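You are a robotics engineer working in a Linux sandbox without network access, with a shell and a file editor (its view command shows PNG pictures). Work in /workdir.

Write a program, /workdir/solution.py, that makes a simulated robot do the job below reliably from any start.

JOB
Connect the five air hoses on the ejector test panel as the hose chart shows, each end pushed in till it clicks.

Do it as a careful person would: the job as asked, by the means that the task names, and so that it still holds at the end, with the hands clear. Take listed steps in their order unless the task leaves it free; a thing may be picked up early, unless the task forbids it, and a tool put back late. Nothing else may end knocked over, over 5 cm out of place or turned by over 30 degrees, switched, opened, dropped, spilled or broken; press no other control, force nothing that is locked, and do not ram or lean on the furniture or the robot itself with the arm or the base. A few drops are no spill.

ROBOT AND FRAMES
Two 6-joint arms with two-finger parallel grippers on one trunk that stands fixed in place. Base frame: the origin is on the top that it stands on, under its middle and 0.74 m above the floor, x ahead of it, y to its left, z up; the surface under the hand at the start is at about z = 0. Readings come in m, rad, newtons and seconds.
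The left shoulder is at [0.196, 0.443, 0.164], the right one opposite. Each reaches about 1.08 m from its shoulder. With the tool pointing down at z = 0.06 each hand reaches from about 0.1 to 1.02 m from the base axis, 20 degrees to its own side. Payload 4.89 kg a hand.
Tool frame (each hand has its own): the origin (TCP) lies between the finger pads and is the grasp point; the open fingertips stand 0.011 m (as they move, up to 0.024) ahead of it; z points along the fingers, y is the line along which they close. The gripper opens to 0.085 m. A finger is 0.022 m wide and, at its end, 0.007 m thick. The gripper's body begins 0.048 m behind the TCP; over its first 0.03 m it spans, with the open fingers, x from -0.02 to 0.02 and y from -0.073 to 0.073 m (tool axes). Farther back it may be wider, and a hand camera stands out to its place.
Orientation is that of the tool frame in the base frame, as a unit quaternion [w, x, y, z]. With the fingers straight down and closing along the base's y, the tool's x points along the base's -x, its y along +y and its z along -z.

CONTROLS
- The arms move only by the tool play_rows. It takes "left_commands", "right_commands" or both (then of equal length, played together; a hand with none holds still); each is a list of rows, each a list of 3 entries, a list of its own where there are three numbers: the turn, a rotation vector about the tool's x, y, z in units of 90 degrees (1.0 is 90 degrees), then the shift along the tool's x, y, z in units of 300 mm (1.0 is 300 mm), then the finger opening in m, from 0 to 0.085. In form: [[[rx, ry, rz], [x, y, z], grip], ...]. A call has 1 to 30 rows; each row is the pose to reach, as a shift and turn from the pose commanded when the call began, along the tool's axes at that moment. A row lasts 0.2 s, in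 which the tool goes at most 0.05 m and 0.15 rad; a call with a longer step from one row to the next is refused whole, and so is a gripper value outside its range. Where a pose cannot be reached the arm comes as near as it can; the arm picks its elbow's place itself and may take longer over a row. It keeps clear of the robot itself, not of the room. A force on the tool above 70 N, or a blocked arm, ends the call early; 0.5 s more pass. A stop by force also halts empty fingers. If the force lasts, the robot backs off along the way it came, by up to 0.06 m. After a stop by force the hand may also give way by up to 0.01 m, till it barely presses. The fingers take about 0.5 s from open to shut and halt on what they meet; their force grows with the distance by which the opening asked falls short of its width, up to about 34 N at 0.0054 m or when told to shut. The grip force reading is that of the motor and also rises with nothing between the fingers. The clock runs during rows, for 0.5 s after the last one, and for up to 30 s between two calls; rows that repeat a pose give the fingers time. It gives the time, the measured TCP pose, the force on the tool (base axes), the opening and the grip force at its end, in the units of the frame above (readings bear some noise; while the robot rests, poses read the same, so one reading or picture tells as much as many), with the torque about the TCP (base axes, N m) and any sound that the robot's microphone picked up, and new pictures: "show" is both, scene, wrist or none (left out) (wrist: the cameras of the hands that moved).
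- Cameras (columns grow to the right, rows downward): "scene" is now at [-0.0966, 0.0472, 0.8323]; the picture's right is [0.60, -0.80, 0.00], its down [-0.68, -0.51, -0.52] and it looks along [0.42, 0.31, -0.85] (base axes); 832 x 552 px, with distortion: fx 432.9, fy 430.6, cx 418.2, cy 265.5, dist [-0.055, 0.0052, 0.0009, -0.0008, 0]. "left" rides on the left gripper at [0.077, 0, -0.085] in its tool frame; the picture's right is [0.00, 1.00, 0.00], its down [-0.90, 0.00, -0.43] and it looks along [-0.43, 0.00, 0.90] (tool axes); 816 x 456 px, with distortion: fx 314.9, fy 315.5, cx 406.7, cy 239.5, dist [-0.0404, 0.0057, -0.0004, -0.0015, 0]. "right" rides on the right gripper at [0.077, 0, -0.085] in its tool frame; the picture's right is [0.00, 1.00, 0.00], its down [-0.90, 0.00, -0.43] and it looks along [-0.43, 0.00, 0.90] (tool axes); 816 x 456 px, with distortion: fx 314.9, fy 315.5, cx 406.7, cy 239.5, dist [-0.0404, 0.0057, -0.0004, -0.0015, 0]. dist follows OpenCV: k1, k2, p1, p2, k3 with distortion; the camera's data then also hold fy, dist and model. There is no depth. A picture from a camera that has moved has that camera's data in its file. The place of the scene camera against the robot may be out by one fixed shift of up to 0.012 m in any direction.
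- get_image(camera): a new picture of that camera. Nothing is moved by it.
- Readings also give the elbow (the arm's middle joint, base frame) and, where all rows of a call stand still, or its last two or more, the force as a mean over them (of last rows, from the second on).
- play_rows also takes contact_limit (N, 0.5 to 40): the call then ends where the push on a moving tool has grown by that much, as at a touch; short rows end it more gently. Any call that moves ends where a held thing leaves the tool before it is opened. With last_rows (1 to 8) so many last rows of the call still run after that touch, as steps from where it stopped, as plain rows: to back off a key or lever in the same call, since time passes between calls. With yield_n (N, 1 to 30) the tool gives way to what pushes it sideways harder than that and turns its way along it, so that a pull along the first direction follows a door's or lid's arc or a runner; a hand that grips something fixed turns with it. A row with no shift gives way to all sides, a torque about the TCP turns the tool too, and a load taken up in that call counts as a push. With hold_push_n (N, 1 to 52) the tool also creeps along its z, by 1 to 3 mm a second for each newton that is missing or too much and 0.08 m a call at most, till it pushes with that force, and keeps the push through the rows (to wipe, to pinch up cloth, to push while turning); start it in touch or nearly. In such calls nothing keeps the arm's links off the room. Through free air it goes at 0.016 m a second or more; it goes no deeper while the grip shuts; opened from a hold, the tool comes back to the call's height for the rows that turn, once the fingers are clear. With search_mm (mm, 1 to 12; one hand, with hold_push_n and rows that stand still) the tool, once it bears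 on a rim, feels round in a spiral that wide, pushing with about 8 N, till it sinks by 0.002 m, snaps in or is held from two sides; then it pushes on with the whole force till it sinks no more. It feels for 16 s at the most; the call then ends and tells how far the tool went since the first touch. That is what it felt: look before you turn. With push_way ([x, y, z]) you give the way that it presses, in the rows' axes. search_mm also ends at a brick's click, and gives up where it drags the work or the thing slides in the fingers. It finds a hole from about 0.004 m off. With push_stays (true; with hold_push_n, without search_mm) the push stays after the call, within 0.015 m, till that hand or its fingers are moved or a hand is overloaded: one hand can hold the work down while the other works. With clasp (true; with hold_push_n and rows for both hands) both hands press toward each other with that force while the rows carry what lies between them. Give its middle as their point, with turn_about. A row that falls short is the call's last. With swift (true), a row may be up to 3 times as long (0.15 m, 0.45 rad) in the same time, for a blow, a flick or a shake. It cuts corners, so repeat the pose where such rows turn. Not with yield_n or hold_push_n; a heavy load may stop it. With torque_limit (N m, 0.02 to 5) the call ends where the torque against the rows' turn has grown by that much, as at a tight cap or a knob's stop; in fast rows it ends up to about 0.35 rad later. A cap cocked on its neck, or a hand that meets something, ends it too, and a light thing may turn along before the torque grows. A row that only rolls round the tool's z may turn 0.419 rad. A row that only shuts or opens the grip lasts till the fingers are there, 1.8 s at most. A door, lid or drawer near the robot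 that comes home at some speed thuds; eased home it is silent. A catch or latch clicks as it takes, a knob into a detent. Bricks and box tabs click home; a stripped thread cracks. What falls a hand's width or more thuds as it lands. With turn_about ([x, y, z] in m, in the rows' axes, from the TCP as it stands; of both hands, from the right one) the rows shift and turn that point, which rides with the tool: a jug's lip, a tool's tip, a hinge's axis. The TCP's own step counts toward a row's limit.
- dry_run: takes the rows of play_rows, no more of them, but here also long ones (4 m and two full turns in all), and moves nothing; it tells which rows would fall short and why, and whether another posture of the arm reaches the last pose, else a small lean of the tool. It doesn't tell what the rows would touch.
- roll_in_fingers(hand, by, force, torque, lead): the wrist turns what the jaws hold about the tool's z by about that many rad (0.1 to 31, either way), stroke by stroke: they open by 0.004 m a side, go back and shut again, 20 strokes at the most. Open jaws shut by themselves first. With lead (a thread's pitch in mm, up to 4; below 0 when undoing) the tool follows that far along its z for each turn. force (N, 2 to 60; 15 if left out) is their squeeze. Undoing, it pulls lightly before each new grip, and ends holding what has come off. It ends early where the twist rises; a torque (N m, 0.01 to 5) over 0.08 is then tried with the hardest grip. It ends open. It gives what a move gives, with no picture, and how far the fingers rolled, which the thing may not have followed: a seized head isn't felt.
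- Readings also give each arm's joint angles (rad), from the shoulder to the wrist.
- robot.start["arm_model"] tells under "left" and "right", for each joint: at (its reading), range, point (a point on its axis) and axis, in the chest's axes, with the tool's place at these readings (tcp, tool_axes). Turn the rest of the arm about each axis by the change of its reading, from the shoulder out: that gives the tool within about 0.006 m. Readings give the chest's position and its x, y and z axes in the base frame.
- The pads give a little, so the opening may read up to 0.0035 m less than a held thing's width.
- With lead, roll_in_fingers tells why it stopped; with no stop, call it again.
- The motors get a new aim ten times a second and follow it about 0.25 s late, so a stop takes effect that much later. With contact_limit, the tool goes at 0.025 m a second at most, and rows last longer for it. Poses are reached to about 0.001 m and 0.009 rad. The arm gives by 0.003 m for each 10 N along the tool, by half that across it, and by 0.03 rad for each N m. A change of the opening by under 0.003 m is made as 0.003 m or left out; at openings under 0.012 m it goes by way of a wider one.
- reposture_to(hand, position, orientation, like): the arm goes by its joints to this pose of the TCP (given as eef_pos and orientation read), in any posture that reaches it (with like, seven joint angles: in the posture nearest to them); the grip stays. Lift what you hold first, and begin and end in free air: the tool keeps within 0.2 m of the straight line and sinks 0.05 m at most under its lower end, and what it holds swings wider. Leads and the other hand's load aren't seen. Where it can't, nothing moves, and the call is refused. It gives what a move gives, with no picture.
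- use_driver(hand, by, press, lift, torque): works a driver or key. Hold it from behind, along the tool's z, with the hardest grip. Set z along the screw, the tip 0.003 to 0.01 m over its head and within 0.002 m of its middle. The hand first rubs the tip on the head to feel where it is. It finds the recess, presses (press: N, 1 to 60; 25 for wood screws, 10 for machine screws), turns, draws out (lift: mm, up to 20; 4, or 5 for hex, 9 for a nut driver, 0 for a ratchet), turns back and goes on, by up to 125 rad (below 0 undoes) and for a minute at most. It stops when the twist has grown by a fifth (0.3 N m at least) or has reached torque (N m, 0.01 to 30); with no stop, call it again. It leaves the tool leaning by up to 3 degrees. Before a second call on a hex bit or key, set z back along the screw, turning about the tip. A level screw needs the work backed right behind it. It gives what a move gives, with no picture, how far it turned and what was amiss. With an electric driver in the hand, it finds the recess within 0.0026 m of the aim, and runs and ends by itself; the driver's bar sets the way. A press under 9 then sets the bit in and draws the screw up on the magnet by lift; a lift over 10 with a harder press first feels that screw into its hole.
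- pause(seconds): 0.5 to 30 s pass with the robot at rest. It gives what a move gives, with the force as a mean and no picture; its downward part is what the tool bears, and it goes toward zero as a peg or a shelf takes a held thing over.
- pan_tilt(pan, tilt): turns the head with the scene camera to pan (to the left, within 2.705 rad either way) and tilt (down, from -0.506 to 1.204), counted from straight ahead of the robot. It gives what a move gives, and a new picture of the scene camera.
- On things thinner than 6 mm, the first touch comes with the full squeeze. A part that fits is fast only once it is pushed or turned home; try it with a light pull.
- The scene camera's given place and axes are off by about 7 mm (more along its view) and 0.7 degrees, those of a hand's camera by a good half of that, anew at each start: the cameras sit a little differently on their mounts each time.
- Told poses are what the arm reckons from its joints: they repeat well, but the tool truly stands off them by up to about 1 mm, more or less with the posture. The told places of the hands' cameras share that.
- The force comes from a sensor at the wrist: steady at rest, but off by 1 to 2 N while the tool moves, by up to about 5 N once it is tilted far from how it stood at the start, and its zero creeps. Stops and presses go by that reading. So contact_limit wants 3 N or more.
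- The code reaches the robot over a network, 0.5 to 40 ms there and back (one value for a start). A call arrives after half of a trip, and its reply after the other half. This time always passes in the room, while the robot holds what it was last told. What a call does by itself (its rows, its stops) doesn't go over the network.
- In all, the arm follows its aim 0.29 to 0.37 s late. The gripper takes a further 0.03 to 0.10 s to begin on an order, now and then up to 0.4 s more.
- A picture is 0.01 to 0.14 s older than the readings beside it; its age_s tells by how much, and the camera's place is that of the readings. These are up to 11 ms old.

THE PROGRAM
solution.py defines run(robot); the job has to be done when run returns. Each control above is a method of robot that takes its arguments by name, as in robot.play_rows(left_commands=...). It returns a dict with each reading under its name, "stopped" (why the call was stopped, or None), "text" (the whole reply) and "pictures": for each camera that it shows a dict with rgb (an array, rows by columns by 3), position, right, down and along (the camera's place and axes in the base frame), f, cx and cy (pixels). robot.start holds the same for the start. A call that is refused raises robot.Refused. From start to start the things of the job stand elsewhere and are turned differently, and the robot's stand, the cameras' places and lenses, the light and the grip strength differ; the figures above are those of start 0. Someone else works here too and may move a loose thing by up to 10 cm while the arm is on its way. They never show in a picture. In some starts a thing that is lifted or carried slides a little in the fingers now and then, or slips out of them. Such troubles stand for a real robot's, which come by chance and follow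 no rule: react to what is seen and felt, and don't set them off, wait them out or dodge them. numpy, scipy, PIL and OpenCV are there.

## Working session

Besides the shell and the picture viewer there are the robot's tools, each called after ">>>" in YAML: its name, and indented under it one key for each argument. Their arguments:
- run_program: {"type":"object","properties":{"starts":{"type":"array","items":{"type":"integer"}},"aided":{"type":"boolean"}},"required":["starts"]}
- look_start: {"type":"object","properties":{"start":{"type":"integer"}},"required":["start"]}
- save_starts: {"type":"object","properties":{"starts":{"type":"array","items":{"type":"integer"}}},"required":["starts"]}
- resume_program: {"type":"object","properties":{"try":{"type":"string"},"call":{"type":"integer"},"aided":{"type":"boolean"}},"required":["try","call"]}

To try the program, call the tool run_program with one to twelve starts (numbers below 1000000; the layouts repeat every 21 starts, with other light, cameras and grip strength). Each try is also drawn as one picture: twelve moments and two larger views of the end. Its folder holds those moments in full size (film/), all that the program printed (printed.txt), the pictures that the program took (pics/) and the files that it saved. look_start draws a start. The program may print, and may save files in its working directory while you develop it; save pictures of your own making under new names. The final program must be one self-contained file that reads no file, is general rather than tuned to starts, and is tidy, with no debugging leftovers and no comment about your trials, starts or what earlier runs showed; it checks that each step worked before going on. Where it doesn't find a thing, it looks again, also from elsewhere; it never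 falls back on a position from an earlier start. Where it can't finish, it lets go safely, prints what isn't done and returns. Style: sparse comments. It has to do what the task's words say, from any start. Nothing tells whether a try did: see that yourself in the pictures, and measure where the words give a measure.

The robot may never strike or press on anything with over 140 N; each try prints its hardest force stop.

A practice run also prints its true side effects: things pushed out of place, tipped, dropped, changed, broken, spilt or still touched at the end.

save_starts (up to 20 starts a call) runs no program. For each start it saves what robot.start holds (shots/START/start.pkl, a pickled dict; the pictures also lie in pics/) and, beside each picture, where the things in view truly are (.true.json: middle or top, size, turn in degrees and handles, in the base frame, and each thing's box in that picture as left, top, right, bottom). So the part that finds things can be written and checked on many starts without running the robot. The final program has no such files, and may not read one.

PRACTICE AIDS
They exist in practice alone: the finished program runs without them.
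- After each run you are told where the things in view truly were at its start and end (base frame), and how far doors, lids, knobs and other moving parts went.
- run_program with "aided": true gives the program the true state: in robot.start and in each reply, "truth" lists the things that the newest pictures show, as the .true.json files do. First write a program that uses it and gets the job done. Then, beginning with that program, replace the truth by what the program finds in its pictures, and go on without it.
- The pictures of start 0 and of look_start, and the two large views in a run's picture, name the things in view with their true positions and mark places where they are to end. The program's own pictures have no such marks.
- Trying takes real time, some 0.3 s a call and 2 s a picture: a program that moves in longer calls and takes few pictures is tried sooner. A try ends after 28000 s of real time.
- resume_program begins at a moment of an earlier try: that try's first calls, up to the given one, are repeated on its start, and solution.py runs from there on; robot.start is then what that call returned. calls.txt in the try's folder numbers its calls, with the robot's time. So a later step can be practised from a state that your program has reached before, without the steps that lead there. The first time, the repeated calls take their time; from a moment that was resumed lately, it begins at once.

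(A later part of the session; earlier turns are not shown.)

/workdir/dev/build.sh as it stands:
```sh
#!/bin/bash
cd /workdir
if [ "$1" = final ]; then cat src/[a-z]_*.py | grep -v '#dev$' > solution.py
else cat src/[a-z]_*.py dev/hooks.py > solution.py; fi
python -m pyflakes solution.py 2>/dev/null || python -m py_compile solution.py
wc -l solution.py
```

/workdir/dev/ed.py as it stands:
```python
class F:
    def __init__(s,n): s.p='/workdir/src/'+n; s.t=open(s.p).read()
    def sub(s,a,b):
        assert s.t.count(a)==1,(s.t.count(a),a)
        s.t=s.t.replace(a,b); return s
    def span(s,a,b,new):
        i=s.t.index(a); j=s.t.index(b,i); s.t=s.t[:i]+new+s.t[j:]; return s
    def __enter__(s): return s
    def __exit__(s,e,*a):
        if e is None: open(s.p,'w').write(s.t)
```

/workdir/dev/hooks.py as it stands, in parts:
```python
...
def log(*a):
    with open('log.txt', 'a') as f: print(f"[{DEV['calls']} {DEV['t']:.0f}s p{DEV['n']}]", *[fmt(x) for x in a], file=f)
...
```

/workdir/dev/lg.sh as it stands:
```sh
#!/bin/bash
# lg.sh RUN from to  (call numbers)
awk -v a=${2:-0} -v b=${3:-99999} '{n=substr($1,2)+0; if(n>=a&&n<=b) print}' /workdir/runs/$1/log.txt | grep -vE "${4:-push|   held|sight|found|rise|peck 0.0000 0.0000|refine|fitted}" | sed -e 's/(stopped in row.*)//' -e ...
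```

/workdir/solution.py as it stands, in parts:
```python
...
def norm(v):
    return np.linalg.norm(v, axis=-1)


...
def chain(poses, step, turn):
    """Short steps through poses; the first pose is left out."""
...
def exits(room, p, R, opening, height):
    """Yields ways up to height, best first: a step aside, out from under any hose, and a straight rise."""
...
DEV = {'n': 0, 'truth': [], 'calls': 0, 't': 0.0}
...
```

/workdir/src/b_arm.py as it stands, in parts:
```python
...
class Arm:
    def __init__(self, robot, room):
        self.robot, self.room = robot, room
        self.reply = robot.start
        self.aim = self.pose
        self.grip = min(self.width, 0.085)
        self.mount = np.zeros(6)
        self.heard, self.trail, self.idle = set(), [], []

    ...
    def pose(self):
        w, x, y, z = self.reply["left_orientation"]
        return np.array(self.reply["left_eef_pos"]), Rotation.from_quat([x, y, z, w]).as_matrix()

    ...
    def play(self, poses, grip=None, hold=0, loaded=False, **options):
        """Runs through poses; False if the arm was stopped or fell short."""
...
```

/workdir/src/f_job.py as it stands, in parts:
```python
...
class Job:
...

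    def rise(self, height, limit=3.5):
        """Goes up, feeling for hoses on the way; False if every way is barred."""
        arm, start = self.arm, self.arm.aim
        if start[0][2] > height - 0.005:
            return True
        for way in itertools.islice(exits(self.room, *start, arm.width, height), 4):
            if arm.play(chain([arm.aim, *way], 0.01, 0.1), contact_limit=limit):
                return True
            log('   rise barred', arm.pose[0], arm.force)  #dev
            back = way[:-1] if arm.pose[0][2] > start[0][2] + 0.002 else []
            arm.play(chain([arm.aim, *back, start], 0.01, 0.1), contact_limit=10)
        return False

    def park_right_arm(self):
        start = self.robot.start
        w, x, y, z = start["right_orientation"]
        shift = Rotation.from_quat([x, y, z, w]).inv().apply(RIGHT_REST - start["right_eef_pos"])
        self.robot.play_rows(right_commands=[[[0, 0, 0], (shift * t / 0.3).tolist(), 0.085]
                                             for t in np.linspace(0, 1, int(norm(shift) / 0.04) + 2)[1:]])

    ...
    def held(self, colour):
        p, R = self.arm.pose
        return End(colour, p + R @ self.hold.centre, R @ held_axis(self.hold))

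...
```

View /workdir/runs/060_start2115/film.png

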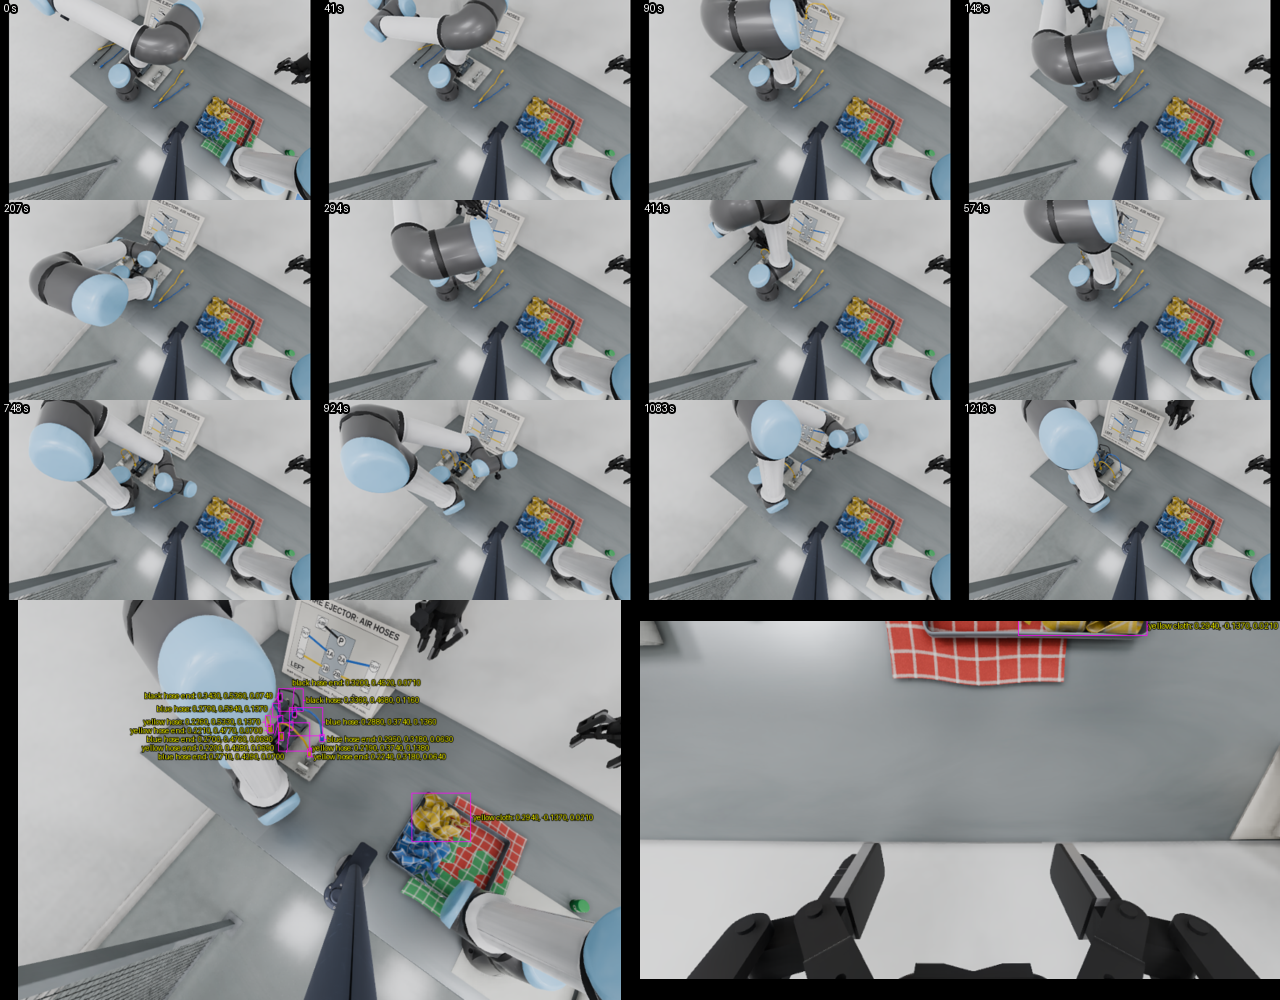

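```bash
cd /workdir; dev/lg.sh 060_start2115 555 700 'push|sight|found' 190 | head -90; cat dev/v.py | head -30
```

```text
[555 1056s p136]       !! None (heard: snap) [0.2876 0.3067 0.0806] F [ 0.17 -2.2   8.38] M [ 0.32 -0.41 -0.07]
[559 1065s p136] STEP (blue, (2A, RIGHT OUT)) (RIGHT OUT) 0
[565 1075s p139]   traced 0.9259 [0.4671 0.2767 0.0126] [ 0.5788 -0.1723 -0.797 ] err [ 0.1  3.7 -3.4] yaw -17/-142.0 tilt 37.2/34
[565 1075s p139]   fitted (0.8537, 1.0000, 0.8684) err [-2.4  0.4  0.4] yaw -16/-142.0 tilt 33.7/34
[565 1075s p139]   plan second 4.3326 out -14.5536 0.1769
[569 1086s p141]   refine [0.4659 0.273  0.0145] [ 0.5227 -0.1324 -0.8422] (1.0000, 1.0000) err [-1.1 -0.  -1.5] yaw -14/-142.0 tilt 32.6/34
[569 1086s p141]   plan second 4.4659 out -14.5762 0.1782
[569 1086s p141]   grip 0.1505 [0.4616 0.2644 0.0357] lean 0.6100 depth 0.0095 skew 0.0000 roll [ 0.404  -0.8314  0.3815] back [ 0.404  -0.8314  0.3815]
[571 1088s p142]   standoff [0.4661 0.2729 0.0146] [ 0.5275 -0.1336 -0.839 ] (1.0000, 1.0000, 0.9818) err [-0.9 -0.1 -1.4] yaw -14/-142.0 tilt 33.0/34
[575 1094s p142]   closed 0.0127 31.5000 [-1.12 -1.42 -1.14] [0. 0. 0.]
[575 1094s p142]   hold ([0.0001 0.     0.023 ], 0.6102)
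[576 1094s p143]    held err [-0.9 -0.1 -0.9] yaw -14/-142.0 tilt 32.9/34
[577 1098s p143]       carry [0.4298 0.2844 0.0775] [ 0.1493 -0.6898 -0.5942] 0.9226
[578 1101s p143]       carry [0.3817 0.3091 0.1221] [ 0.9299 -0.2848 -0.4397] 1.0673
[579 1104s p143]       carry [0.3748 0.3546 0.1219] [ 0.4057 -0.0908 -0.3909] 0.5707
[580 1106s p143]       carry [0.3453 0.3899 0.1214] [ 0.472   0.2696 -0.719 ] 0.9013
[581 1109s p143]       carry [0.2891 0.402  0.122 ] [ 0.7034  0.329  -0.2886] 0.8284
[582 1111s p143]       carry [0.2818 0.4334 0.1223] [ 0.0577 -0.1085 -0.6257] 0.6376
[584 1113s p144]    held err [-0.9 -0.1  0.1] yaw 125/-69.0 tilt 0.3/1 (true flop -119 reach 0.159 dz -0.064, true flop -111 reach 0.046 dz -0.059, true flop 83 reach 0.115 dz -0.065)
[586 1114s p145]    held err [-0.9 -0.2  0. ] yaw 125/-69.0 tilt 0.3/1 (true flop -119 reach 0.159 dz -0.033, true flop -111 reach 0.046 dz -0.028, true flop 83 reach 0.115 dz -0.034)
[586 1114s p145]   seat 2A way 20.0000 mouth-port [ 0.0301 -0.5942  0.0716]
[586 1114s p145]     peck 0.0000 0.0000
[601 1134s p145]      pivot -0.0886 err [ -0.9  -2.3 -24.1] yaw 109/-69.0 tilt 0.2/1
[603 1136s p145]      rock 0.0015 [-0.0533  0.0172  0.0798] [-0.7345  0.0716 11.0209] set()
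[604 1137s p145]      rock 0.0015 [ 0.0467  0.0172 -0.0202] [-1.1634 -0.1496 14.5407] set()
[605 1139s p145]      rock 0.0015 [ 0.1467  0.1172 -0.0202] [-1.8227 -0.5201 18.0807] set()
[606 1140s p145]      rock 0.0015 [ 0.0467  0.3172 -0.0202] [-0.4397 -3.5489 21.6401] set()
[607 1141s p145]      rock 0.0015 [-0.2533  0.2172 -2.4202] [ 0.2726  0.2205 17.2815] set()
[608 1142s p145]       !! None (heard: snap) [0.2808 0.4322 0.0885] F [ 0.94  0.44 19.36] M [ 0.38 -0.25 -0.14]
[608 1142s p145]      rock 0.0015 [-0.5533  0.1172 -3.3202] [ 0.3119  0.821  18.7516] {'snap'}
[611 1147s p145]    exit 0.6821 [0.0346 0.02   0.    ] [0.0465 0.0465 0.1095]
[612 1153s p145]       !! stopped in row 14 (left hand): the force on t () [0.372  0.4926 0.1664] F [-1.2 -1.2 -1.5] M [ 0.1   0.04 -0.07]
[612 1153s p145]    rise barred [0.372  0.4926 0.1664] [-1.2 -1.2 -1.5]
[613 1158s p145]    exit 0.9538 [-0.0173  0.01    0.    ] [-0.0274  0.      0.1095]
[614 1160s p145]       !! stopped in row 3 (left hand): the force on th () [0.3043 0.4483 0.1021] F [4.  0.5 1.3] M [ 0.03  0.09 -0.07]
[614 1160s p145]    rise barred [0.3043 0.4483 0.1021] [4.  0.5 1.3]
[615 1161s p145]    exit 1.0236 [0. 0. 0.] [-0.0274  0.      0.1095]
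[616 1163s p145]       !! stopped in row 5 (left hand): the force on th () [0.3048 0.4429 0.1216] F [ 3.6  0.8 -0.5] M [ 0.1  -0.02 -0.06]
[616 1163s p145]    rise barred [0.3048 0.4429 0.1216] [ 3.6  0.8 -0.5]
[617 1165s p145]    exit 1.0752 [-0.0173 -0.01    0.    ] [-0.     -0.      0.1095]
[618 1166s p145]       !! stopped in row 4 (left hand): the force on th () [0.2998 0.4374 0.1015] F [3.5 0.  1.7] M [ 0.17  0.02 -0.14]
[618 1166s p145]    rise barred [0.2998 0.4374 0.1015] [3.5 0.  1.7]
[619 1167s p145]    exit 0.6821 [0.0346 0.02   0.    ] [0.0465 0.0465 0.1095]
[620 1172s p145]       !! stopped in row 13 (left hand): the force on t () [0.367  0.4853 0.1528] F [-0.6 -2.2 -1.8] M [ 0.08  0.06 -0.05]
[620 1172s p145]    rise barred [0.367  0.4853 0.1528] [-0.6 -2.2 -1.8]
[621 1177s p145]    exit 0.9538 [-0.0173  0.01    0.    ] [-0.0274  0.      0.1095]
[622 1179s p145]       !! stopped in row 4 (left hand): the force on th () [0.3016 0.4494 0.1014] F [ 3.  -1.   0.4] M [ 0.06  0.02 -0.09]
[622 1179s p145]    rise barred [0.3016 0.4494 0.1014] [ 3.  -1.   0.4]
[623 1180s p145]    exit 1.0236 [0. 0. 0.] [-0.0274  0.      0.1095]
[624 1182s p145]       !! stopped in row 4 (left hand): the force on th () [0.3075 0.4438 0.1139] F [ 2.2  0.7 -0.1] M [ 0.11 -0.03 -0.04]
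[624 1182s p145]    rise barred [0.3075 0.4438 0.1139] [ 2.2  0.7 -0.1]
[625 1183s p145]    exit 1.0752 [-0.0173 -0.01    0.    ] [-0.     -0.      0.1095]
[626 1184s p145]       !! stopped in row 4 (left hand): the force on th () [0.3001 0.4374 0.102 ] F [3.5 1.6 1.8] M [ 0.05  0.05 -0.05]
[626 1184s p145]    rise barred [0.3001 0.4374 0.102 ] [3.5 1.6 1.8]
[633 1195s p148]   traced 0.9630 [0.2945 0.3196 0.0568] [ 0.0538  0.0423 -0.9977] err [-0.5  1.6 -6.2] yaw 38/-63.0 tilt 3.9/2
[633 1195s p148]   fitted (0.8750, 0.9792, 0.7692) err [-1.7  0.1  0.8] yaw 35/-63.0 tilt 1.1/2
[641 1212s p152]   inspect LEFT BACK False True [-0.9994 -0.1525  0.8186] [0.96 0.82 0.88 1.  ]
[641 1212s p152]   inspect 1B False True [0.7096 0.7372 0.4716] [0.53 0.76 0.83 0.98]
[641 1212s p152]   inspect 1A False True [-0.1624 -0.2133  0.585 ] [0.73 0.96 0.73 1.  ]
[641 1212s p152]   inspect LEFT OUT False True [-0.0116 -0.7341  0.4403] [0.88 0.98 0.88 0.54]
[641 1212s p152]   inspect P False True [-0.3528 -0.2637  1.4404] [0.66 0.65 0.84 0.56]
[641 1212s p152]   inspect AIR False True [-0.5354 -1.8598 -0.4191] [0.92 0.5  0.8  0.98]
[641 1212s p152]   inspect RIGHT BACK False True [-0.7106  0.138   0.373 ] [1.   0.98 0.92 0.73]
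[641 1212s p152]   inspect 2B False True [ 0.138  -0.1049  0.3554] [0.98 0.24 0.95 0.82]
[641 1212s p152]   inspect RIGHT OUT False True [0.0957 0.3471 0.058 ] [0.96 0.9  0.48 0.75]
[641 1212s p152]   inspect 2A False True [ 0.8388 -0.08    1.5983] [0.76 0.92 0.84 0.72]
[643 1216s p152] DONE 10 setbacks 1
from data import *
g=lib('src/[a-e]_*.py')
run=sys.argv[1]; ims=[]
for n in sys.argv[2:]:
    v=load(g,run,int(n)); im=v.rgb.copy(); cv2.putText(im,n,(5,20),0,0.7,(255,0,255),2); ims.append(im)
sheet(ims,cols=2 if len(ims)<7 else 3,scale=1 if len(ims)<7 else 0.7)
```

```bash
cd /workdir/dev; python v.py 060_start2115 144 145 149 150 151 152; ls -t *.png | head -2
```

```text
m1.png
m2.png
```

View /workdir/dev/m1.png

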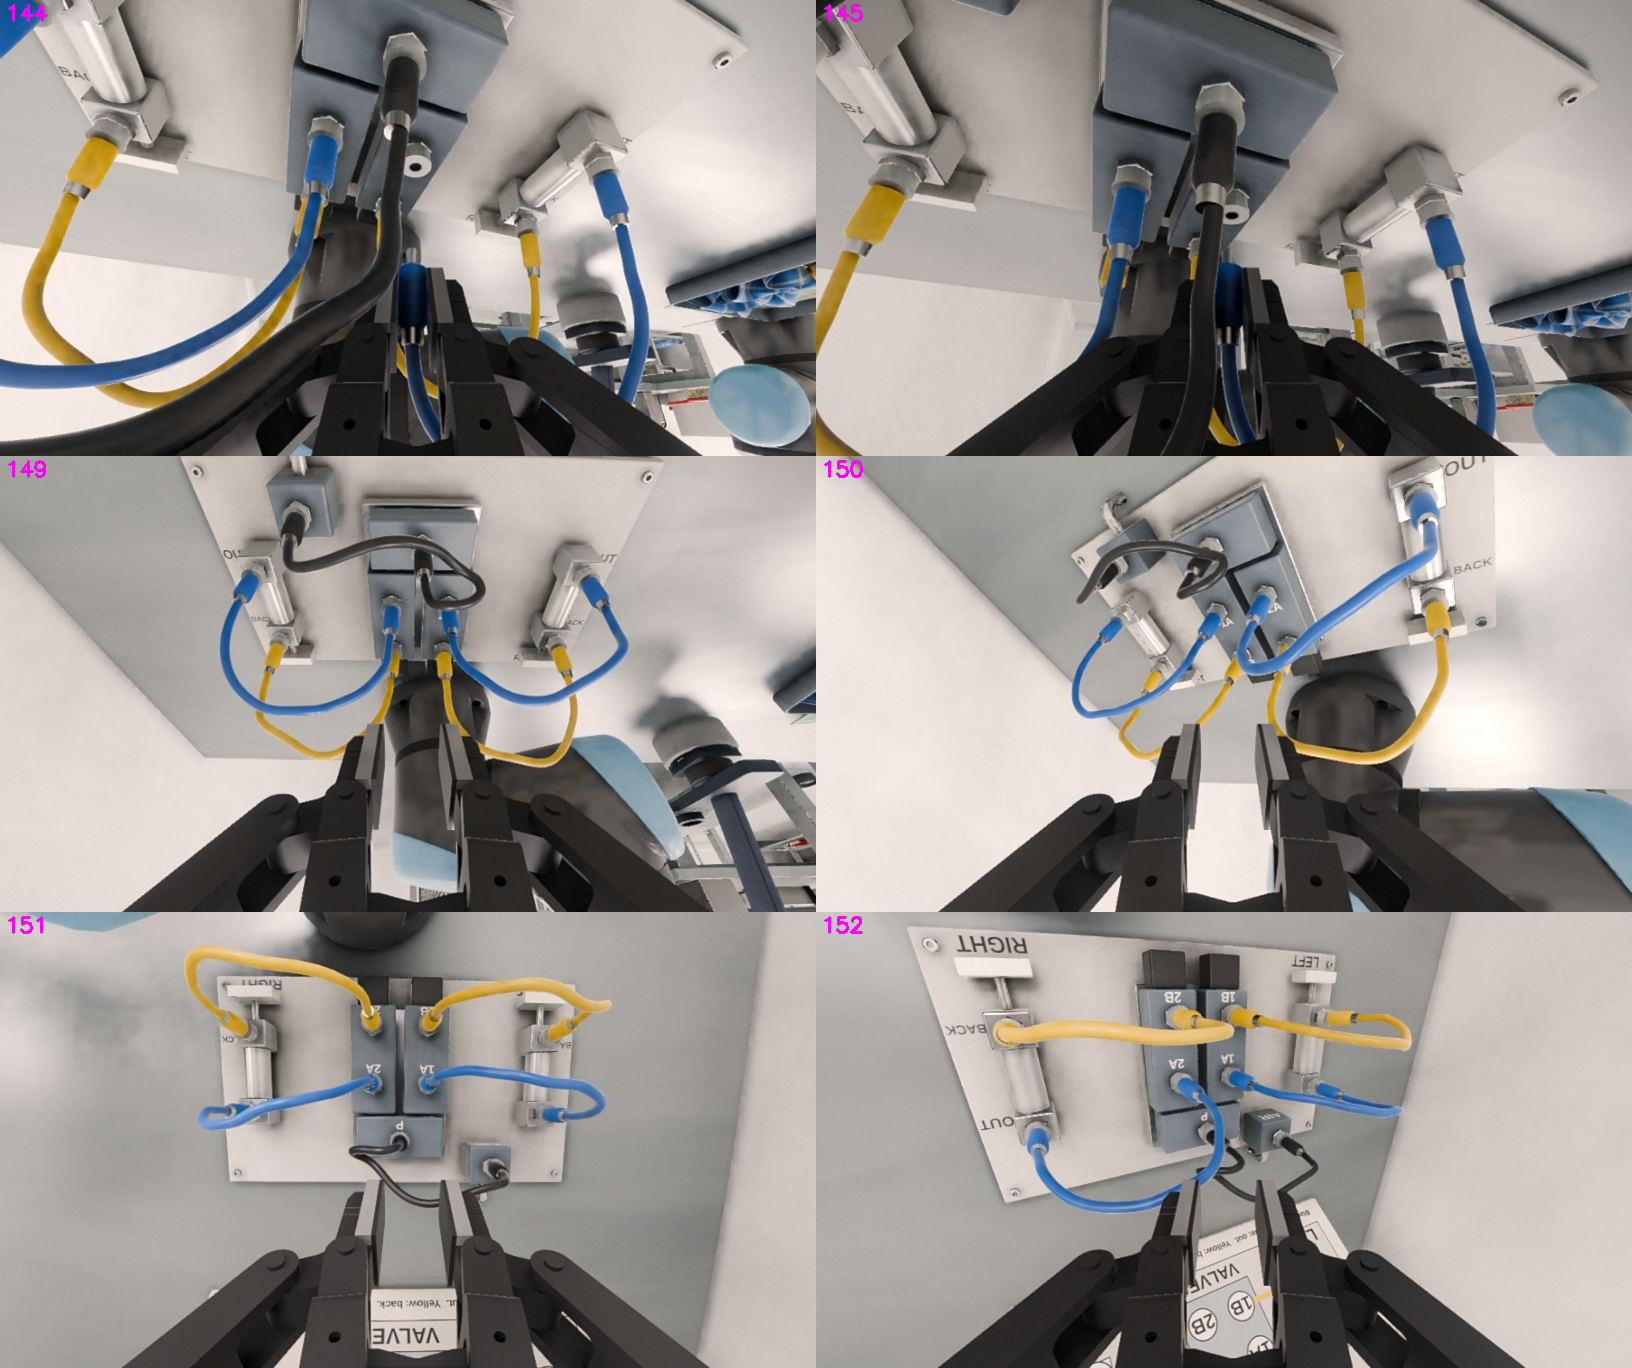

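```bash
cd /workdir/dev; cat data.py | head -60; grep -c "rise barred" ../runs/04[5-7]*/log.txt ../runs/059*/log.txt | grep -v ":0"; grep -h "seat 2A" ../runs/045_start16[27]/log.txt ../runs/060_start21{15,20}/log.txt | cut -c1-80; awk '$1>=609 && $1<=628 {print $1,$2,$6,$7,$8,$18,$19,$20,$NF}' ../runs/060_start2115/force.txt
```

```text
import pickle, glob, re, numpy as np, sys, os
sys.path.insert(0,'/workdir')
def lib(pattern='src/[a-z]_*.py'):
    g={}
    for f in sorted(glob.glob('/workdir/'+pattern)):
        exec(compile(open(f).read(),f,'exec'),g)
    return g
def survey(g,k,names=('top','c0','c1','c2','c3','r','chart','l')):
    d=glob.glob(f'/workdir/runs/01[012]_start{k}')[0]
    txt=open(d+'/printed.txt').read()
    nums=[float(x) for x in re.findall(r'-?\d+\.?\d*(?:e[-+]\d+)?',[l for l in txt.split('\n') if l.startswith('RESULT')][0])]
    mount=np.array(nums[:6]); room=g['Room'](nums[6:9],nums[9])
    views={}; truth={}
    for n in names:
        pic,pose,w,t=pickle.load(open(f'{d}/v_{n}.pkl','rb'))
        views[n]=g['View'](pic,mount,pose,w)
        for e in t or []:
            if e['name'].endswith('hose end'): truth[tuple(np.round(e['centre'],2))]=e
    return views,room,list(truth.values())
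import cv2
def load(g,run,n):
    d=pickle.load(open(glob.glob(f'/workdir/runs/{run}*/v_{n:03d}.pkl')[0],'rb'))
    pic=d['pic']; pic['rgb']=cv2.imdecode(pic['rgb'],1)
    v=g['View'](pic,d['mount'],d['pose'],d['width'])
    room=g['Room'](d['origin'],d['yaw']); room.plugged=d['plugged']; room.hoses=d['hoses']
    v.truth=[t for t in d['truth'] or [] if t['name'].endswith('hose end')]; v.room=room; v.hold=d['hold']; v.joints=d['joints']
    return v
def sheet(ims,name='m1.png',cols=2,scale=1):
    ims=[cv2.resize(i,None,fx=scale,fy=scale,interpolation=cv2.INTER_AREA if scale<1 else cv2.INTER_CUBIC) for i in ims]
    while len(ims)%cols: ims.append(ims[0]*0)
    cv2.imwrite('/workdir/dev/'+name,np.vstack([np.hstack(ims[i:i+cols]) for i in range(0,len(ims),cols)])[:,:,::-1])
../runs/045_start130/log.txt:1
../runs/045_start162/log.txt:1
../runs/045_start167/log.txt:1
[729 1356s p167]   seat 2A way 20.0000 mouth-port [-0.166  -0.5097  0.2252]
[694 1273s p169]   seat 2A way -40.0000 mouth-port [-0.0287  0.2709  0.2566]
[586 1114s p145]   seat 2A way 20.0000 mouth-port [ 0.0301 -0.5942  0.0716]
[649 1185s p154]   seat 2A way -40.0000 mouth-port [-0.3757 -0.2937  0.1593]
609 1143.5 0.2804 0.4322 0.0887 2.2 -2.9 4.4 ['let_go']
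610 1145.3 0.2808 0.432 0.0901 -0.23 -1.32 4.16 ['let_go']
611 1147.2 0.3103 0.4434 0.1001 -1.0 -0.9 -0.4 ['let_go']
612 1153.1 0.372 0.4926 0.1664 -1.2 -1.2 -1.5 ['rise']
613 1158.4 0.3124 0.4433 0.1012 3.9 2.0 1.9 ['rise']
614 1159.8 0.3043 0.4483 0.1021 4.0 0.5 1.3 ['rise']
615 1160.8 0.3092 0.4431 0.0996 2.6 1.7 1.6 ['rise']
616 1162.9 0.3048 0.4429 0.1216 3.6 0.8 -0.5 ['rise']
617 1164.6 0.3101 0.4433 0.101 2.0 0.4 3.2 ['rise']
618 1166.1 0.2998 0.4374 0.1015 3.5 0.0 1.7 ['rise']
619 1167.3 0.3113 0.443 0.101 1.5 0.5 2.4 ['rise']
620 1172.5 0.367 0.4853 0.1528 -0.6 -2.2 -1.8 ['rise']
621 1177.2 0.312 0.4435 0.1019 3.6 1.1 1.4 ['rise']
622 1178.8 0.3016 0.4494 0.1014 3.0 -1.0 0.4 ['rise']
623 1179.8 0.3103 0.4438 0.1011 2.1 1.4 1.6 ['rise']
624 1181.6 0.3075 0.4438 0.1139 2.2 0.7 -0.1 ['rise']
625 1183.0 0.3103 0.4428 0.1005 2.2 0.7 2.6 ['rise']
626 1184.5 0.3001 0.4374 0.102 3.5 1.6 1.8 ['rise']
627 1185.7 0.3106 0.443 0.0999 1.6 0.0 1.4 ['rise']
628 1188.1 0.3604 0.3522 0.3006 0.04 -1.1 -0.41 ['tour']
```

```bash
cd /workdir; cat > /tmp/piv.py <<'EOF'
import re,glob,numpy as np
rows=[]
for f in sorted(glob.glob('runs/04[357]_*/log.txt')+glob.glob('runs/059*/log.txt')+glob.glob('runs/06*/log.txt')):
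    g=None;first=None;held=[];force=None
    for l in open(f):
        m=re.search(r'grip (\S+) \[(.*?)\] lean (\S+) depth (\S+) skew (\S+) roll \[(.*?)\]',l)
        if m: g=(float(m[3]),float(m[4]),float(m[5]),float(m[2].split()[2]),float(m[6].split()[2])); held=[]
        m=re.search(r'closed (\S+) (\S+)',l)
        if m: force=float(m[2])
        m=re.search(r'held err .* tilt (\S+)/(\d+)',l)
        if m: held.append((float(m[1]),float(m[2])))
        if ' seat ' in l and g and len(held)>1:
            rows.append((*g,force,held[0][0]-held[0][1],held[0][1],held[-1][1],f[5:18]))
A=np.array([r[:-1] for r in rows])
print(len(A))
for flat in (1,0):
  for d in (0.0095,0.0076,0.0057):
    for lean in (0.61,0.785,0.96):
        s=(abs(A[:,1]-d)<1e-4)&(abs(A[:,0]-lean)<0.01)&((A[:,7]>75)==flat)
        if s.any(): print('flat',flat,'depth',d,'lean',lean,'n',s.sum(),'tilt mean %.1f'%A[s,8].mean(),'>=5:',(A[s,8]>=5).sum(),'max',A[s,8].max())
for r in rows:
    if r[8]>=7: print(r)
EOF
python /tmp/piv.py
```

```text
297
flat 1 depth 0.0095 lean 0.785 n 1 tilt mean 2.0 >=5: 0 max 2.0
flat 1 depth 0.0076 lean 0.785 n 4 tilt mean 1.8 >=5: 0 max 4.0
flat 1 depth 0.0076 lean 0.96 n 1 tilt mean 5.0 >=5: 1 max 5.0
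flat 1 depth 0.0057 lean 0.61 n 65 tilt mean 1.9 >=5: 4 max 8.0
flat 1 depth 0.0057 lean 0.785 n 43 tilt mean 1.7 >=5: 2 max 7.0
flat 1 depth 0.0057 lean 0.96 n 26 tilt mean 2.3 >=5: 4 max 13.0
flat 0 depth 0.0095 lean 0.61 n 141 tilt mean 1.4 >=5: 2 max 7.0
flat 0 depth 0.0095 lean 0.785 n 7 tilt mean 1.0 >=5: 0 max 2.0
flat 0 depth 0.0095 lean 0.96 n 1 tilt mean 4.0 >=5: 0 max 4.0
flat 0 depth 0.0076 lean 0.61 n 5 tilt mean 1.2 >=5: 0 max 2.0
flat 0 depth 0.0076 lean 0.785 n 1 tilt mean 1.0 >=5: 0 max 1.0
flat 0 depth 0.0057 lean 0.61 n 2 tilt mean 1.0 >=5: 0 max 1.0
(0.785, 0.0057, -0.4, 0.0247, 1.0, 29.7, -2.0999999999999943, 92.0, 7.0, '043_start131/')
(0.96, 0.0057, 0.0, 0.0263, 1.0, 33.2, -1.0, 91.0, 8.0, '045_start162/')
(0.61, 0.0095, 0.0, 0.0878, 0.0, 39.8, -0.19999999999999996, 1.0, 7.0, '059_start1009')
(0.61, 0.0057, 0.0, 0.0227, 1.0, 39.2, -1.0, 91.0, 8.0, '060_start2108')
(0.61, 0.0057, 0.0, 0.0232, 1.0, 35.3, 0.0, 90.0, 7.0, '060_start2111')
(0.96, 0.0057, 0.0, 0.0265, 1.0, 36.1, -0.09999999999999432, 90.0, 13.0, '060_start2112')
(0.61, 0.0057, 0.0, 0.0237, 1.0, 34.6, -0.5, 90.0, 8.0, '060_start2114')
```

```bash
cd /workdir; cat > /tmp/e.py <<'EOF'
from ed import F
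with F('f_job.py') as f:
    f.span('''    def rise(self''', '''    def park_right_arm''', '''    def rise(self, height, limit=3.5):
        """Goes up, feeling for hoses on the way; False if every way is barred."""
        arm, start, load = self.arm, self.arm.aim, self.arm.load
        if start[0][2] > height - 0.005:
            return True
        for way in itertools.islice(exits(self.room, *start, arm.width, height), 4):
            passed = 0
            for _ in range(3):
                if arm.play(chain([arm.aim, *way[passed:]], 0.01, 0.1), contact_limit=limit):
                    return True
                log('   rise barred', arm.pose[0], arm.load - load)  #dev
                passed = (len(way) - 1) * int(arm.pose[0][2] > start[0][2] + 0.002)
                # A hose that has slipped off again leaves no load.
                if norm(arm.load - load) > 2:
                    break
            arm.play(chain([arm.aim, *way[:passed], start], 0.01, 0.1), contact_limit=10)
        return False

''')
with F('b_arm.py') as f:
    f.sub('''self.heard, self.trail, self.idle = set(), [], []''', '''self.heard, self.trail, self.idle = set(), [], [(self.pose[1], self.force)]''')
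EOF
cd dev; PYTHONPATH=. python /tmp/e.py; cd ..
cat > dev/force2.py <<'EOF'

_seat, _flop, _carry, _follow = Job.seat, Job.sight_flop, Job.carry_high, Arm.follow
def drop(arm, why):
    log('FORCED drop', why)
    arm.play([], grip=0.03, hold=4); arm.play([], grip=0, hold=3)
def count(k):
    DEV[k] = DEV.get(k, 0) + 1
    return DEV[k]
def seat(self, *a):
    if count('seat') == 6: drop(self.arm, 'over port')
    return _seat(self, *a)
def flop(self, *a):
    if count('flop') in (1,): drop(self.arm, 'turning place')
    return _flop(self, *a)
def follow(self, poses, limit, carry_on=None):
    if carry_on is None: return _follow(self, poses, limit)
    if count('follow') == 2:
        _follow(self, poses[:len(poses) * 2 // 3], limit, carry_on); drop(self, 'second'); return False
    return _follow(self, poses, limit, carry_on)
Job.seat, Job.sight_flop, Arm.follow = seat, flop, follow
EOF
dev/build.sh; cat dev/force2.py >> solution.py
```

```text
1950 solution.py
```

>>> run_program:
  starts: [2101,2102,2113,2117]
  aided: true

```text
start 2101: the program ran to its end; ended at 1375 s after 703 calls; force stops 0; side effects: none; picture: runs/061_start2101/film.png
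truly, at the start (base frame, m): black hose middle [0.263, 0.656, 0.005]; black hose end middle [0.151, 0.582, 0.007], turned 123.0 degrees; black hose end middle [0.379, 0.723, 0.008], turned 120.0 degrees; blue hose middle [0.267, 0.654, 0.007]; blue hose end middle [0.158, 0.731, 0.006], turned -126.0 degrees; blue hose end middle [0.386, 0.59, 0.006], turned -117.0 degrees; yellow hose middle [0.343, 0.68, 0.009]; yellow hose end middle [0.214, 0.716, 0.007], turned -110.0 degrees; yellow hose end middle [0.475, 0.655, 0.006], turned -101.0 degrees; blue hose middle [0.499, 0.121, 0.004]; blue hose end middle [0.365, 0.121, 0.006], turned -89.0 degrees; blue hose end middle [0.633, 0.129, 0.006], turned -88.0 degrees; yellow hose middle [0.29, 0.132, 0.004]; yellow hose end middle [0.165, 0.18, 0.007], turned -109.0 degrees; yellow hose end middle [0.417, 0.089, 0.007], turned -109.0 degrees; yellow cloth middle [0.344, -0.187, 0.021], its own corners [[0.382, -0.146, 0.055], [0.292, -0.112, 0.03], [0.294, -0.246, 0.005], [0.382, -0.28, 0.014]], 29% lying open
truly, at the end (base frame, m): black hose middle [0.383, 0.445, 0.144]; black hose end middle [0.369, 0.403, 0.069], turned -72.0 degrees; black hose end middle [0.393, 0.488, 0.073], turned -114.0 degrees; blue hose middle [0.338, 0.324, 0.137]; blue hose end middle [0.345, 0.267, 0.064], turned -92.0 degrees; blue hose end middle [0.32, 0.379, 0.069], turned 39.0 degrees; yellow hose middle [0.27, 0.33, 0.138]; yellow hose end middle [0.271, 0.379, 0.069], turned 124.0 degrees; yellow hose end middle [0.274, 0.268, 0.067], turned 92.0 degrees; blue hose middle [0.331, 0.484, 0.137]; blue hose end middle [0.32, 0.426, 0.069], turned 65.0 degrees; blue hose end middle [0.345, 0.537, 0.064], turned -88.0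 degrees; yellow hose middle [0.27, 0.481, 0.137]; yellow hose end middle [0.27, 0.426, 0.069], turned 74.0 degrees; yellow hose end middle [0.275, 0.537, 0.064], turned -65.0 degrees; yellow cloth middle [0.344, -0.187, 0.021], its own corners [[0.382, -0.146, 0.055], [0.292, -0.112, 0.03], [0.294, -0.246, 0.005], [0.382, -0.28, 0.014]], 29% lying open
the end slipped out of the fingers
the yellow end clicked in 1B
the yellow end clicked in LEFT BACK
the yellow end clicked in RIGHT BACK
the end slipped out of the fingers
the yellow end clicked in 2B
the blue end clicked in RIGHT OUT
the end slipped out of the fingers
the blue end clicked in 2A
the blue end clicked in 1A
the blue end clicked in LEFT OUT
the black end clicked in P
the black end clicked in AIR
all five hoses are connected

start 2102: the program ran to its end; ended at 1478 s after 741 calls; force stops 0; side effects: none; picture: runs/061_start2102/film.png
truly, at the start (base frame, m): black hose middle [0.301, 0.689, 0.007]; black hose end middle [0.203, 0.598, 0.007], turned -41.0 degrees; black hose end middle [0.395, 0.786, 0.007], turned -51.0 degrees; blue hose middle [0.444, 0.633, 0.004]; blue hose end middle [0.311, 0.61, 0.006], turned -79.0 degrees; blue hose end middle [0.575, 0.662, 0.006], turned -79.0 degrees; yellow hose middle [0.342, 0.694, 0.004]; yellow hose end middle [0.21, 0.721, 0.007], turned -100.0 degrees; yellow hose end middle [0.474, 0.675, 0.007], turned -99.0 degrees; blue hose middle [0.406, 0.098, 0.004]; blue hose end middle [0.277, 0.136, 0.006], turned -105.0 degrees; blue hose end middle [0.536, 0.067, 0.006], turned -105.0 degrees; yellow hose middle [0.276, 0.198, 0.004]; yellow hose end middle [0.142, 0.199, 0.007], turned -89.0 degrees; yellow hose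 end middle [0.41, 0.202, 0.007], turned -89.0 degrees; hose chart middle [0.642, 0.402, 0.133], turned -90.0 degrees
truly, at the end (base frame, m): black hose middle [0.385, 0.445, 0.145]; black hose end middle [0.369, 0.403, 0.07], turned -56.0 degrees; black hose end middle [0.394, 0.487, 0.074], turned -114.0 degrees; blue hose middle [0.34, 0.327, 0.131]; blue hose end middle [0.346, 0.267, 0.064], turned 22.0 degrees; blue hose end middle [0.319, 0.379, 0.069], turned 34.0 degrees; yellow hose middle [0.267, 0.323, 0.129]; yellow hose end middle [0.271, 0.379, 0.07], turned 144.0 degrees; yellow hose end middle [0.274, 0.266, 0.067], turned 18.0 degrees; blue hose middle [0.331, 0.484, 0.137]; blue hose end middle [0.32, 0.426, 0.069], turned 55.0 degrees; blue hose end middle [0.345, 0.537, 0.064], turned -84.0 degrees; yellow hose middle [0.269, 0.482, 0.137]; yellow hose end middle [0.275, 0.537, 0.063], turned 145.0 degrees; yellow hose end middle [0.27, 0.426, 0.069], turned -127.0 degrees; yellow cloth middle [0.344, -0.187, 0.021], its own corners [[0.382, -0.146, 0.055], [0.292, -0.112, 0.03], [0.294, -0.246, 0.005], [0.382, -0.28, 0.014]], 29% lying open
the end slipped out of the fingers
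the yellow end clicked in 1B
the yellow end clicked in LEFT BACK
the yellow end clicked in RIGHT BACK
the end slipped out of the fingers
the yellow end clicked in 2B
the blue end clicked in 2A
the end slipped out of the fingers
the blue end clicked in 1A
the blue end clicked in LEFT OUT
the blue end clicked in 2A
the blue end clicked in RIGHT OUT
the black end clicked in P
the black end clicked in AIR
all five hoses are connected

start 2113: the program ran to its end; ended at 1585 s after 804 calls; force stops 0; side effects: none; picture: runs/061_start2113/film.png
truly, at the start (base frame, m): black hose middle [0.282, 0.698, 0.004]; black hose end middle [0.147, 0.696, 0.007], turned -88.0 degrees; black hose end middle [0.416, 0.705, 0.007], turned -88.0 degrees; blue hose middle [0.364, 0.61, 0.004]; blue hose end middle [0.232, 0.637, 0.006], turned -100.0 degrees; blue hose end middle [0.496, 0.59, 0.006], turned -100.0 degrees; yellow hose middle [0.425, 0.686, 0.004]; yellow hose end middle [0.298, 0.643, 0.007], turned -70.0 degrees; yellow hose end middle [0.551, 0.734, 0.007], turned -70.0 degrees; blue hose middle [0.444, 0.139, 0.004]; blue hose end middle [0.31, 0.13, 0.007], turned -87.0 degrees; blue hose end middle [0.576, 0.164, 0.007], turned -78.0 degrees; yellow hose middle [0.386, 0.142, 0.007]; yellow hose end middle [0.253, 0.158, 0.006], turned -94.0 degrees; yellow hose end middle [0.519, 0.125, 0.007], turned -100.0 degrees; yellow cloth middle [0.344, -0.187, 0.021], its own corners [[0.382, -0.146, 0.055], [0.292, -0.112, 0.03], [0.294, -0.246, 0.005], [0.382, -0.28, 0.014]], 29% lying open
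truly, at the end (base frame, m): black hose middle [0.236, 0.169, 0.007]; black hose end middle [0.245, 0.093, 0.007], turned -81.0 degrees; black hose end middle [0.124, 0.212, 0.007], turned 79.0 degrees; blue hose middle [0.33, 0.316, 0.133]; blue hose end middle [0.345, 0.267, 0.063], turned 53.0 degrees; blue hose end middle [0.319, 0.38, 0.07], turned -16.0 degrees; yellow hose middle [0.301, 0.364, 0.057]; yellow hose end middle [0.296, 0.248, 0.038], turned 3.0 degrees; yellow hose end middle [0.289, 0.468, 0.025], turned -13.0 degrees; blue hose middle [0.33, 0.484, 0.137]; blue hose end middle [0.32, 0.426, 0.07], turned 69.0 degrees; yellow hose middle [0.274, 0.485, 0.137]; yellow hose end middle [0.27, 0.425, 0.071], turned 55.0 degrees; yellow cloth middle [0.344, -0.187, 0.021], its own corners [[0.382, -0.146, 0.055], [0.292, -0.112, 0.03], [0.294, -0.246, 0.005], [0.382, -0.28, 0.014]], 29% lying open; laundry tray middle [0.275, -0.255, 0.015], turned -90.0 degrees; hose chart middle [0.644, 0.395, 0.133], turned -90.0 degrees
the end slipped out of the fingers
the yellow end clicked in 2B
the yellow end clicked in RIGHT BACK
the yellow end clicked in 1B
the end slipped out of the fingers
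the yellow end clicked in LEFT BACK
the blue end clicked in 2A
the end slipped out of the fingers
the blue end clicked in RIGHT OUT
the blue end clicked in 1A
the blue end clicked in LEFT OUT
the black end clicked in AIR
the black end clicked in P
the black hose caught on something
the black hose caught on something
the black hose caught on something
the yellow end has moved
the yellow end is stuck in 2B
not done: the yellow hose from 2B to RIGHT BACK
not done: the black hose from P to AIR

start 2117: the program ran to its end; ended at 1534 s after 759 calls; force stops 0; side effects: none; picture: runs/061_start2117/film.png
truly, at the start (base frame, m): black hose middle [0.384, 0.683, 0.004]; black hose end middle [0.25, 0.697, 0.007], turned -95.0 degrees; black hose end middle [0.518, 0.676, 0.007], turned -94.0 degrees; blue hose middle [0.318, 0.552, 0.004]; blue hose end middle [0.184, 0.56, 0.006], turned -92.0 degrees; blue hose end middle [0.453, 0.55, 0.006], turned -92.0 degrees; yellow hose middle [0.32, 0.657, 0.004]; yellow hose end middle [0.189, 0.683, 0.007], turned -100.0 degrees; yellow hose end middle [0.453, 0.637, 0.007], turned -100.0 degrees; blue hose middle [0.355, 0.039, 0.004]; blue hose end middle [0.222, 0.02, 0.006], turned -81.0 degrees; blue hose end middle [0.487, 0.064, 0.006], turned -81.0 degrees; yellow hose middle [0.351, 0.146, 0.004]; yellow hose end middle [0.219, 0.12, 0.007], turned -78.0 degrees; yellow hose end middle [0.482, 0.176, 0.007], turned -78.0 degrees; yellow cloth middle [0.344, -0.237, 0.021], its own corners [[0.382, -0.196, 0.055], [0.292, -0.162, 0.03], [0.294, -0.296, 0.005], [0.382, -0.33, 0.014]], 29% lying open
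truly, at the end (base frame, m): black hose middle [0.386, 0.393, 0.143]; black hose end middle [0.393, 0.437, 0.073], turned -139.0 degrees; black hose end middle [0.369, 0.353, 0.069], turned -34.0 degrees; blue hose middle [0.337, 0.276, 0.135]; blue hose end middle [0.345, 0.218, 0.063], turned -127.0 degrees; blue hose end middle [0.32, 0.328, 0.069], turned 161.0 degrees; yellow hose middle [0.27, 0.432, 0.137]; yellow hose end middle [0.27, 0.376, 0.07], turned 62.0 degrees; yellow hose end middle [0.275, 0.488, 0.063], turned -84.0 degrees; blue hose middle [0.332, 0.433, 0.137]; blue hose end middle [0.32, 0.376, 0.07], turned 67.0 degrees; blue hose end middle [0.345, 0.487, 0.064], turned -57.0 degrees; yellow hose middle [0.285, 0.273, 0.135]; yellow hose end middle [0.275, 0.218, 0.063], turned -90.0 degrees; yellow hose end middle [0.269, 0.329, 0.071], turned 153.0 degrees; yellow cloth middle [0.344, -0.237, 0.021], its own corners [[0.382, -0.196, 0.055], [0.292, -0.162, 0.03], [0.294, -0.296, 0.005], [0.382, -0.33, 0.014]], 29% lying open
the end slipped out of the fingers
the yellow end clicked in 1B
the yellow end clicked in LEFT BACK
the yellow end clicked in 2B
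the end slipped out of the fingers
the yellow end clicked in RIGHT BACK
the blue end clicked in RIGHT OUT
the end slipped out of the fingers
the hose in RIGHT OUT could not be followed to its other end
the blue end clicked in 2A
the blue end clicked in RIGHT OUT
the blue end clicked in 1A
the blue end clicked in LEFT OUT
the black end clicked in P
the black end clicked in AIR
all five hoses are connected
```

```bash
cd /workdir; for r in 061_start2101 061_start2102; do echo == $r; grep -E "SETBACK|FORCED|pop|STEP|inspect RIGHT BACK|barred|snap\)" runs/$r/log.txt | cut -c1-150 | head -34; done
```

```text
== 061_start2101
[13 25s p6] STEP (yellow, (1B, LEFT BACK)) () 0
[34 85s p13] FORCED drop turning place
[40 94s p15] SETBACK the end slipped out of the fingers
[42 97s p15] STEP (yellow, (1B, LEFT BACK)) () 1
[93 199s p28]       !! None (heard: snap) [0.2873 0.4234 0.0879] F [ 1.13 -1.41  9.44] M [0.   0.15 0.03]
[97 209s p28] STEP (yellow, (1B, LEFT BACK)) (1B) 0
[135 263s p37]       !! None (heard: snap) [0.2727 0.5491 0.0823] F [ 1.82 -1.62 11.25] M [ 0.33  0.11 -0.01]
[145 284s p40] STEP (yellow, (2B, RIGHT BACK)) () 0
[172 351s p47] STEP (yellow, (2B, RIGHT BACK)) () 0
[225 453s p60]       !! None (heard: snap) [0.2836 0.2816 0.0815] F [3.41 0.87 8.88] M [ 0.06  0.3  -0.15]
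[229 463s p60] STEP (yellow, (2B, RIGHT BACK)) (RIGHT BACK) 0
[251 504s p67] FORCED drop second
[253 513s p67] SETBACK the end slipped out of the fingers
[255 518s p67]    rise barred [0.3886 0.2592 0.193 ] [-1.1775 -0.3372 -0.9526]
[256 520s p67]    rise barred [0.3885 0.2581 0.2055] [-0.3775  0.2628 -1.2526]
[257 521s p67]    rise barred [0.3888 0.2588 0.2064] [-1.6093  0.4694 -2.0427]
[259 529s p67]    rise barred [0.3791 0.276  0.1708] [ 0.322   0.2536 -0.348 ]
[260 531s p67]    rise barred [0.3785 0.2753 0.1912] [-0.6735  0.0569 -0.7514]
[261 532s p67]    rise barred [0.3797 0.2756 0.2006] [-0.4692 -0.5328 -0.5577]
[263 540s p67]    rise barred [0.4084 0.2586 0.1564] [-1.7883  0.359  -1.1458]
[265 546s p67]    rise barred [0.3986 0.2756 0.1642] [-0.4644  0.2505 -0.3523]
[266 548s p67]    rise barred [0.3991 0.2756 0.1756] [-1.0644 -0.5495 -0.6523]
[267 549s p67]    rise barred [0.3984 0.2755 0.1794] [-1.4768  0.2615 -1.8523]
[269 554s p67] STEP (yellow, (2B, RIGHT BACK)) (RIGHT BACK) 1
[270 558s p67]    rise barred [0.3901 0.2583 0.1743] [-0.6567 -0.4907  0.1983]
[271 559s p67]    rise barred [0.3888 0.2585 0.1841] [-1.0567 -0.6907 -0.2017]
[272 560s p67]    rise barred [0.3884 0.2588 0.1891] [-1.6567 -0.3907 -1.1017]
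[274 568s p67]    rise barred [0.3798 0.2759 0.1633] [ 0.2782 -0.4172 -0.4032]
[275 569s p67]    rise barred [0.3787 0.2753 0.1821] [-0.4218 -0.3172 -1.0032]
[276 570s p67]    rise barred [0.3789 0.2759 0.1858] [-0.1489 -0.9921 -1.1043]
[278 578s p67]    rise barred [0.4089 0.2582 0.1602] [-0.7553 -0.0027 -0.8972]
[279 579s p67]    rise barred [0.4085 0.2586 0.1749] [-1.3592 -0.0969 -1.1983]
[280 580s p67]    rise barred [0.4089 0.2585 0.1785] [-2.067  -0.8955 -1.8958]
[282 588s p67]    rise barred [0.3988 0.2756 0.1757] [-1.3304 -0.1085 -0.904 ]
== 061_start2102
[13 24s p6] STEP (yellow, (1B, LEFT BACK)) () 0
[34 86s p13] FORCED drop turning place
[42 103s p15] SETBACK the end slipped out of the fingers
[44 106s p15] STEP (yellow, (1B, LEFT BACK)) () 1
[94 217s p28]       !! None (heard: snap) [0.2879 0.4121 0.0833] F [ 1.82 -1.2  10.06] M [-0.09  0.23  0.25]
[98 227s p28] STEP (yellow, (1B, LEFT BACK)) (1B) 0
[134 285s p37]       !! None (heard: snap) [0.2725 0.5497 0.0815] F [-0.06  0.03 10.4 ] M [ 0.02 -0.1   0.04]
[144 307s p40] STEP (yellow, (2B, RIGHT BACK)) () 0
[203 436s p55]       !! None (heard: snap) [0.2844 0.2843 0.08  ] F [ 1.48  0.5  10.6 ] M [ 0.07 -0.04  0.05]
[207 446s p55] STEP (yellow, (2B, RIGHT BACK)) (RIGHT BACK) 0
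[229 486s p62] FORCED drop second
[231 490s p62] SETBACK the end slipped out of the fingers
[239 513s p62] STEP (yellow, (2B, RIGHT BACK)) (RIGHT BACK) 1
[282 584s p71]       !! None (heard: snap) [0.2835 0.3784 0.0875] F [ 1.38  2.28 12.58] M [-0.09  0.16  0.13]
[292 602s p74] STEP (blue, (1A, LEFT OUT)) () 0
[343 708s p87]       !! None (heard: snap) [0.3257 0.3949 0.0869] F [-1.27  2.94 10.08] M [-0.03  0.03  0.03]
[347 717s p87] STEP (blue, (2A, RIGHT OUT)) (2A) 0
[367 759s p94] FORCED drop over port
[370 764s p94] SETBACK the end slipped out of the fingers
[376 779s p94]       !! None (heard: pop) [0.4415 0.273  0.0626] F [-0.58  2.    1.44] M [-0.22 -0.08  0.05]
[386 799s p98]   inspect RIGHT BACK False True [-1.6002  0.7072  2.9079] [0.75 1.   0.88 0.8 ]
[386 799s p98] STEP (blue, (1A, LEFT OUT)) () 0
[436 901s p111]       !! None (heard: snap) [0.3352 0.4175 0.0876] F [ 0.77  1.85 10.36] M [-0.11  0.12  0.15]
[440 910s p111] STEP (blue, (1A, LEFT OUT)) (1A) 0
[478 965s p120]       !! None (heard: snap) [0.347  0.5504 0.0821] F [-1.87  2.09 11.12] M [ 0.   -0.13  0.12]
[488 988s p123] STEP (blue, (2A, RIGHT OUT)) () 1
[517 1060s p130] STEP (blue, (2A, RIGHT OUT)) () 1
[566 1157s p143]       !! None (heard: snap) [0.3196 0.3623 0.0844] F [ 1.    2.87 11.87] M [-0.3   0.   -0.11]
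[570 1165s p143]    rise barred [0.3536 0.3508 0.1229] [-0.3006 -2.1976 -3.3013]
[572 1175s p143] STEP (blue, (2A, RIGHT OUT)) (2A) 0
[614 1238s p155]       !! None (heard: snap) [0.3348 0.25   0.0779] F [-1.98  1.71 11.86] M [-0.12 -0.11 -0.29]
[624 1260s p158] STEP (black, (P, AIR)) () 0
[675 1366s p171]       !! None (heard: snap) [0.377  0.4214 0.0846] F [-1.59  1.59 12.55] M [ 0.1  -0.03  0.12]
[679 1376s p171] STEP (black, (P, AIR)) (P) 0
```

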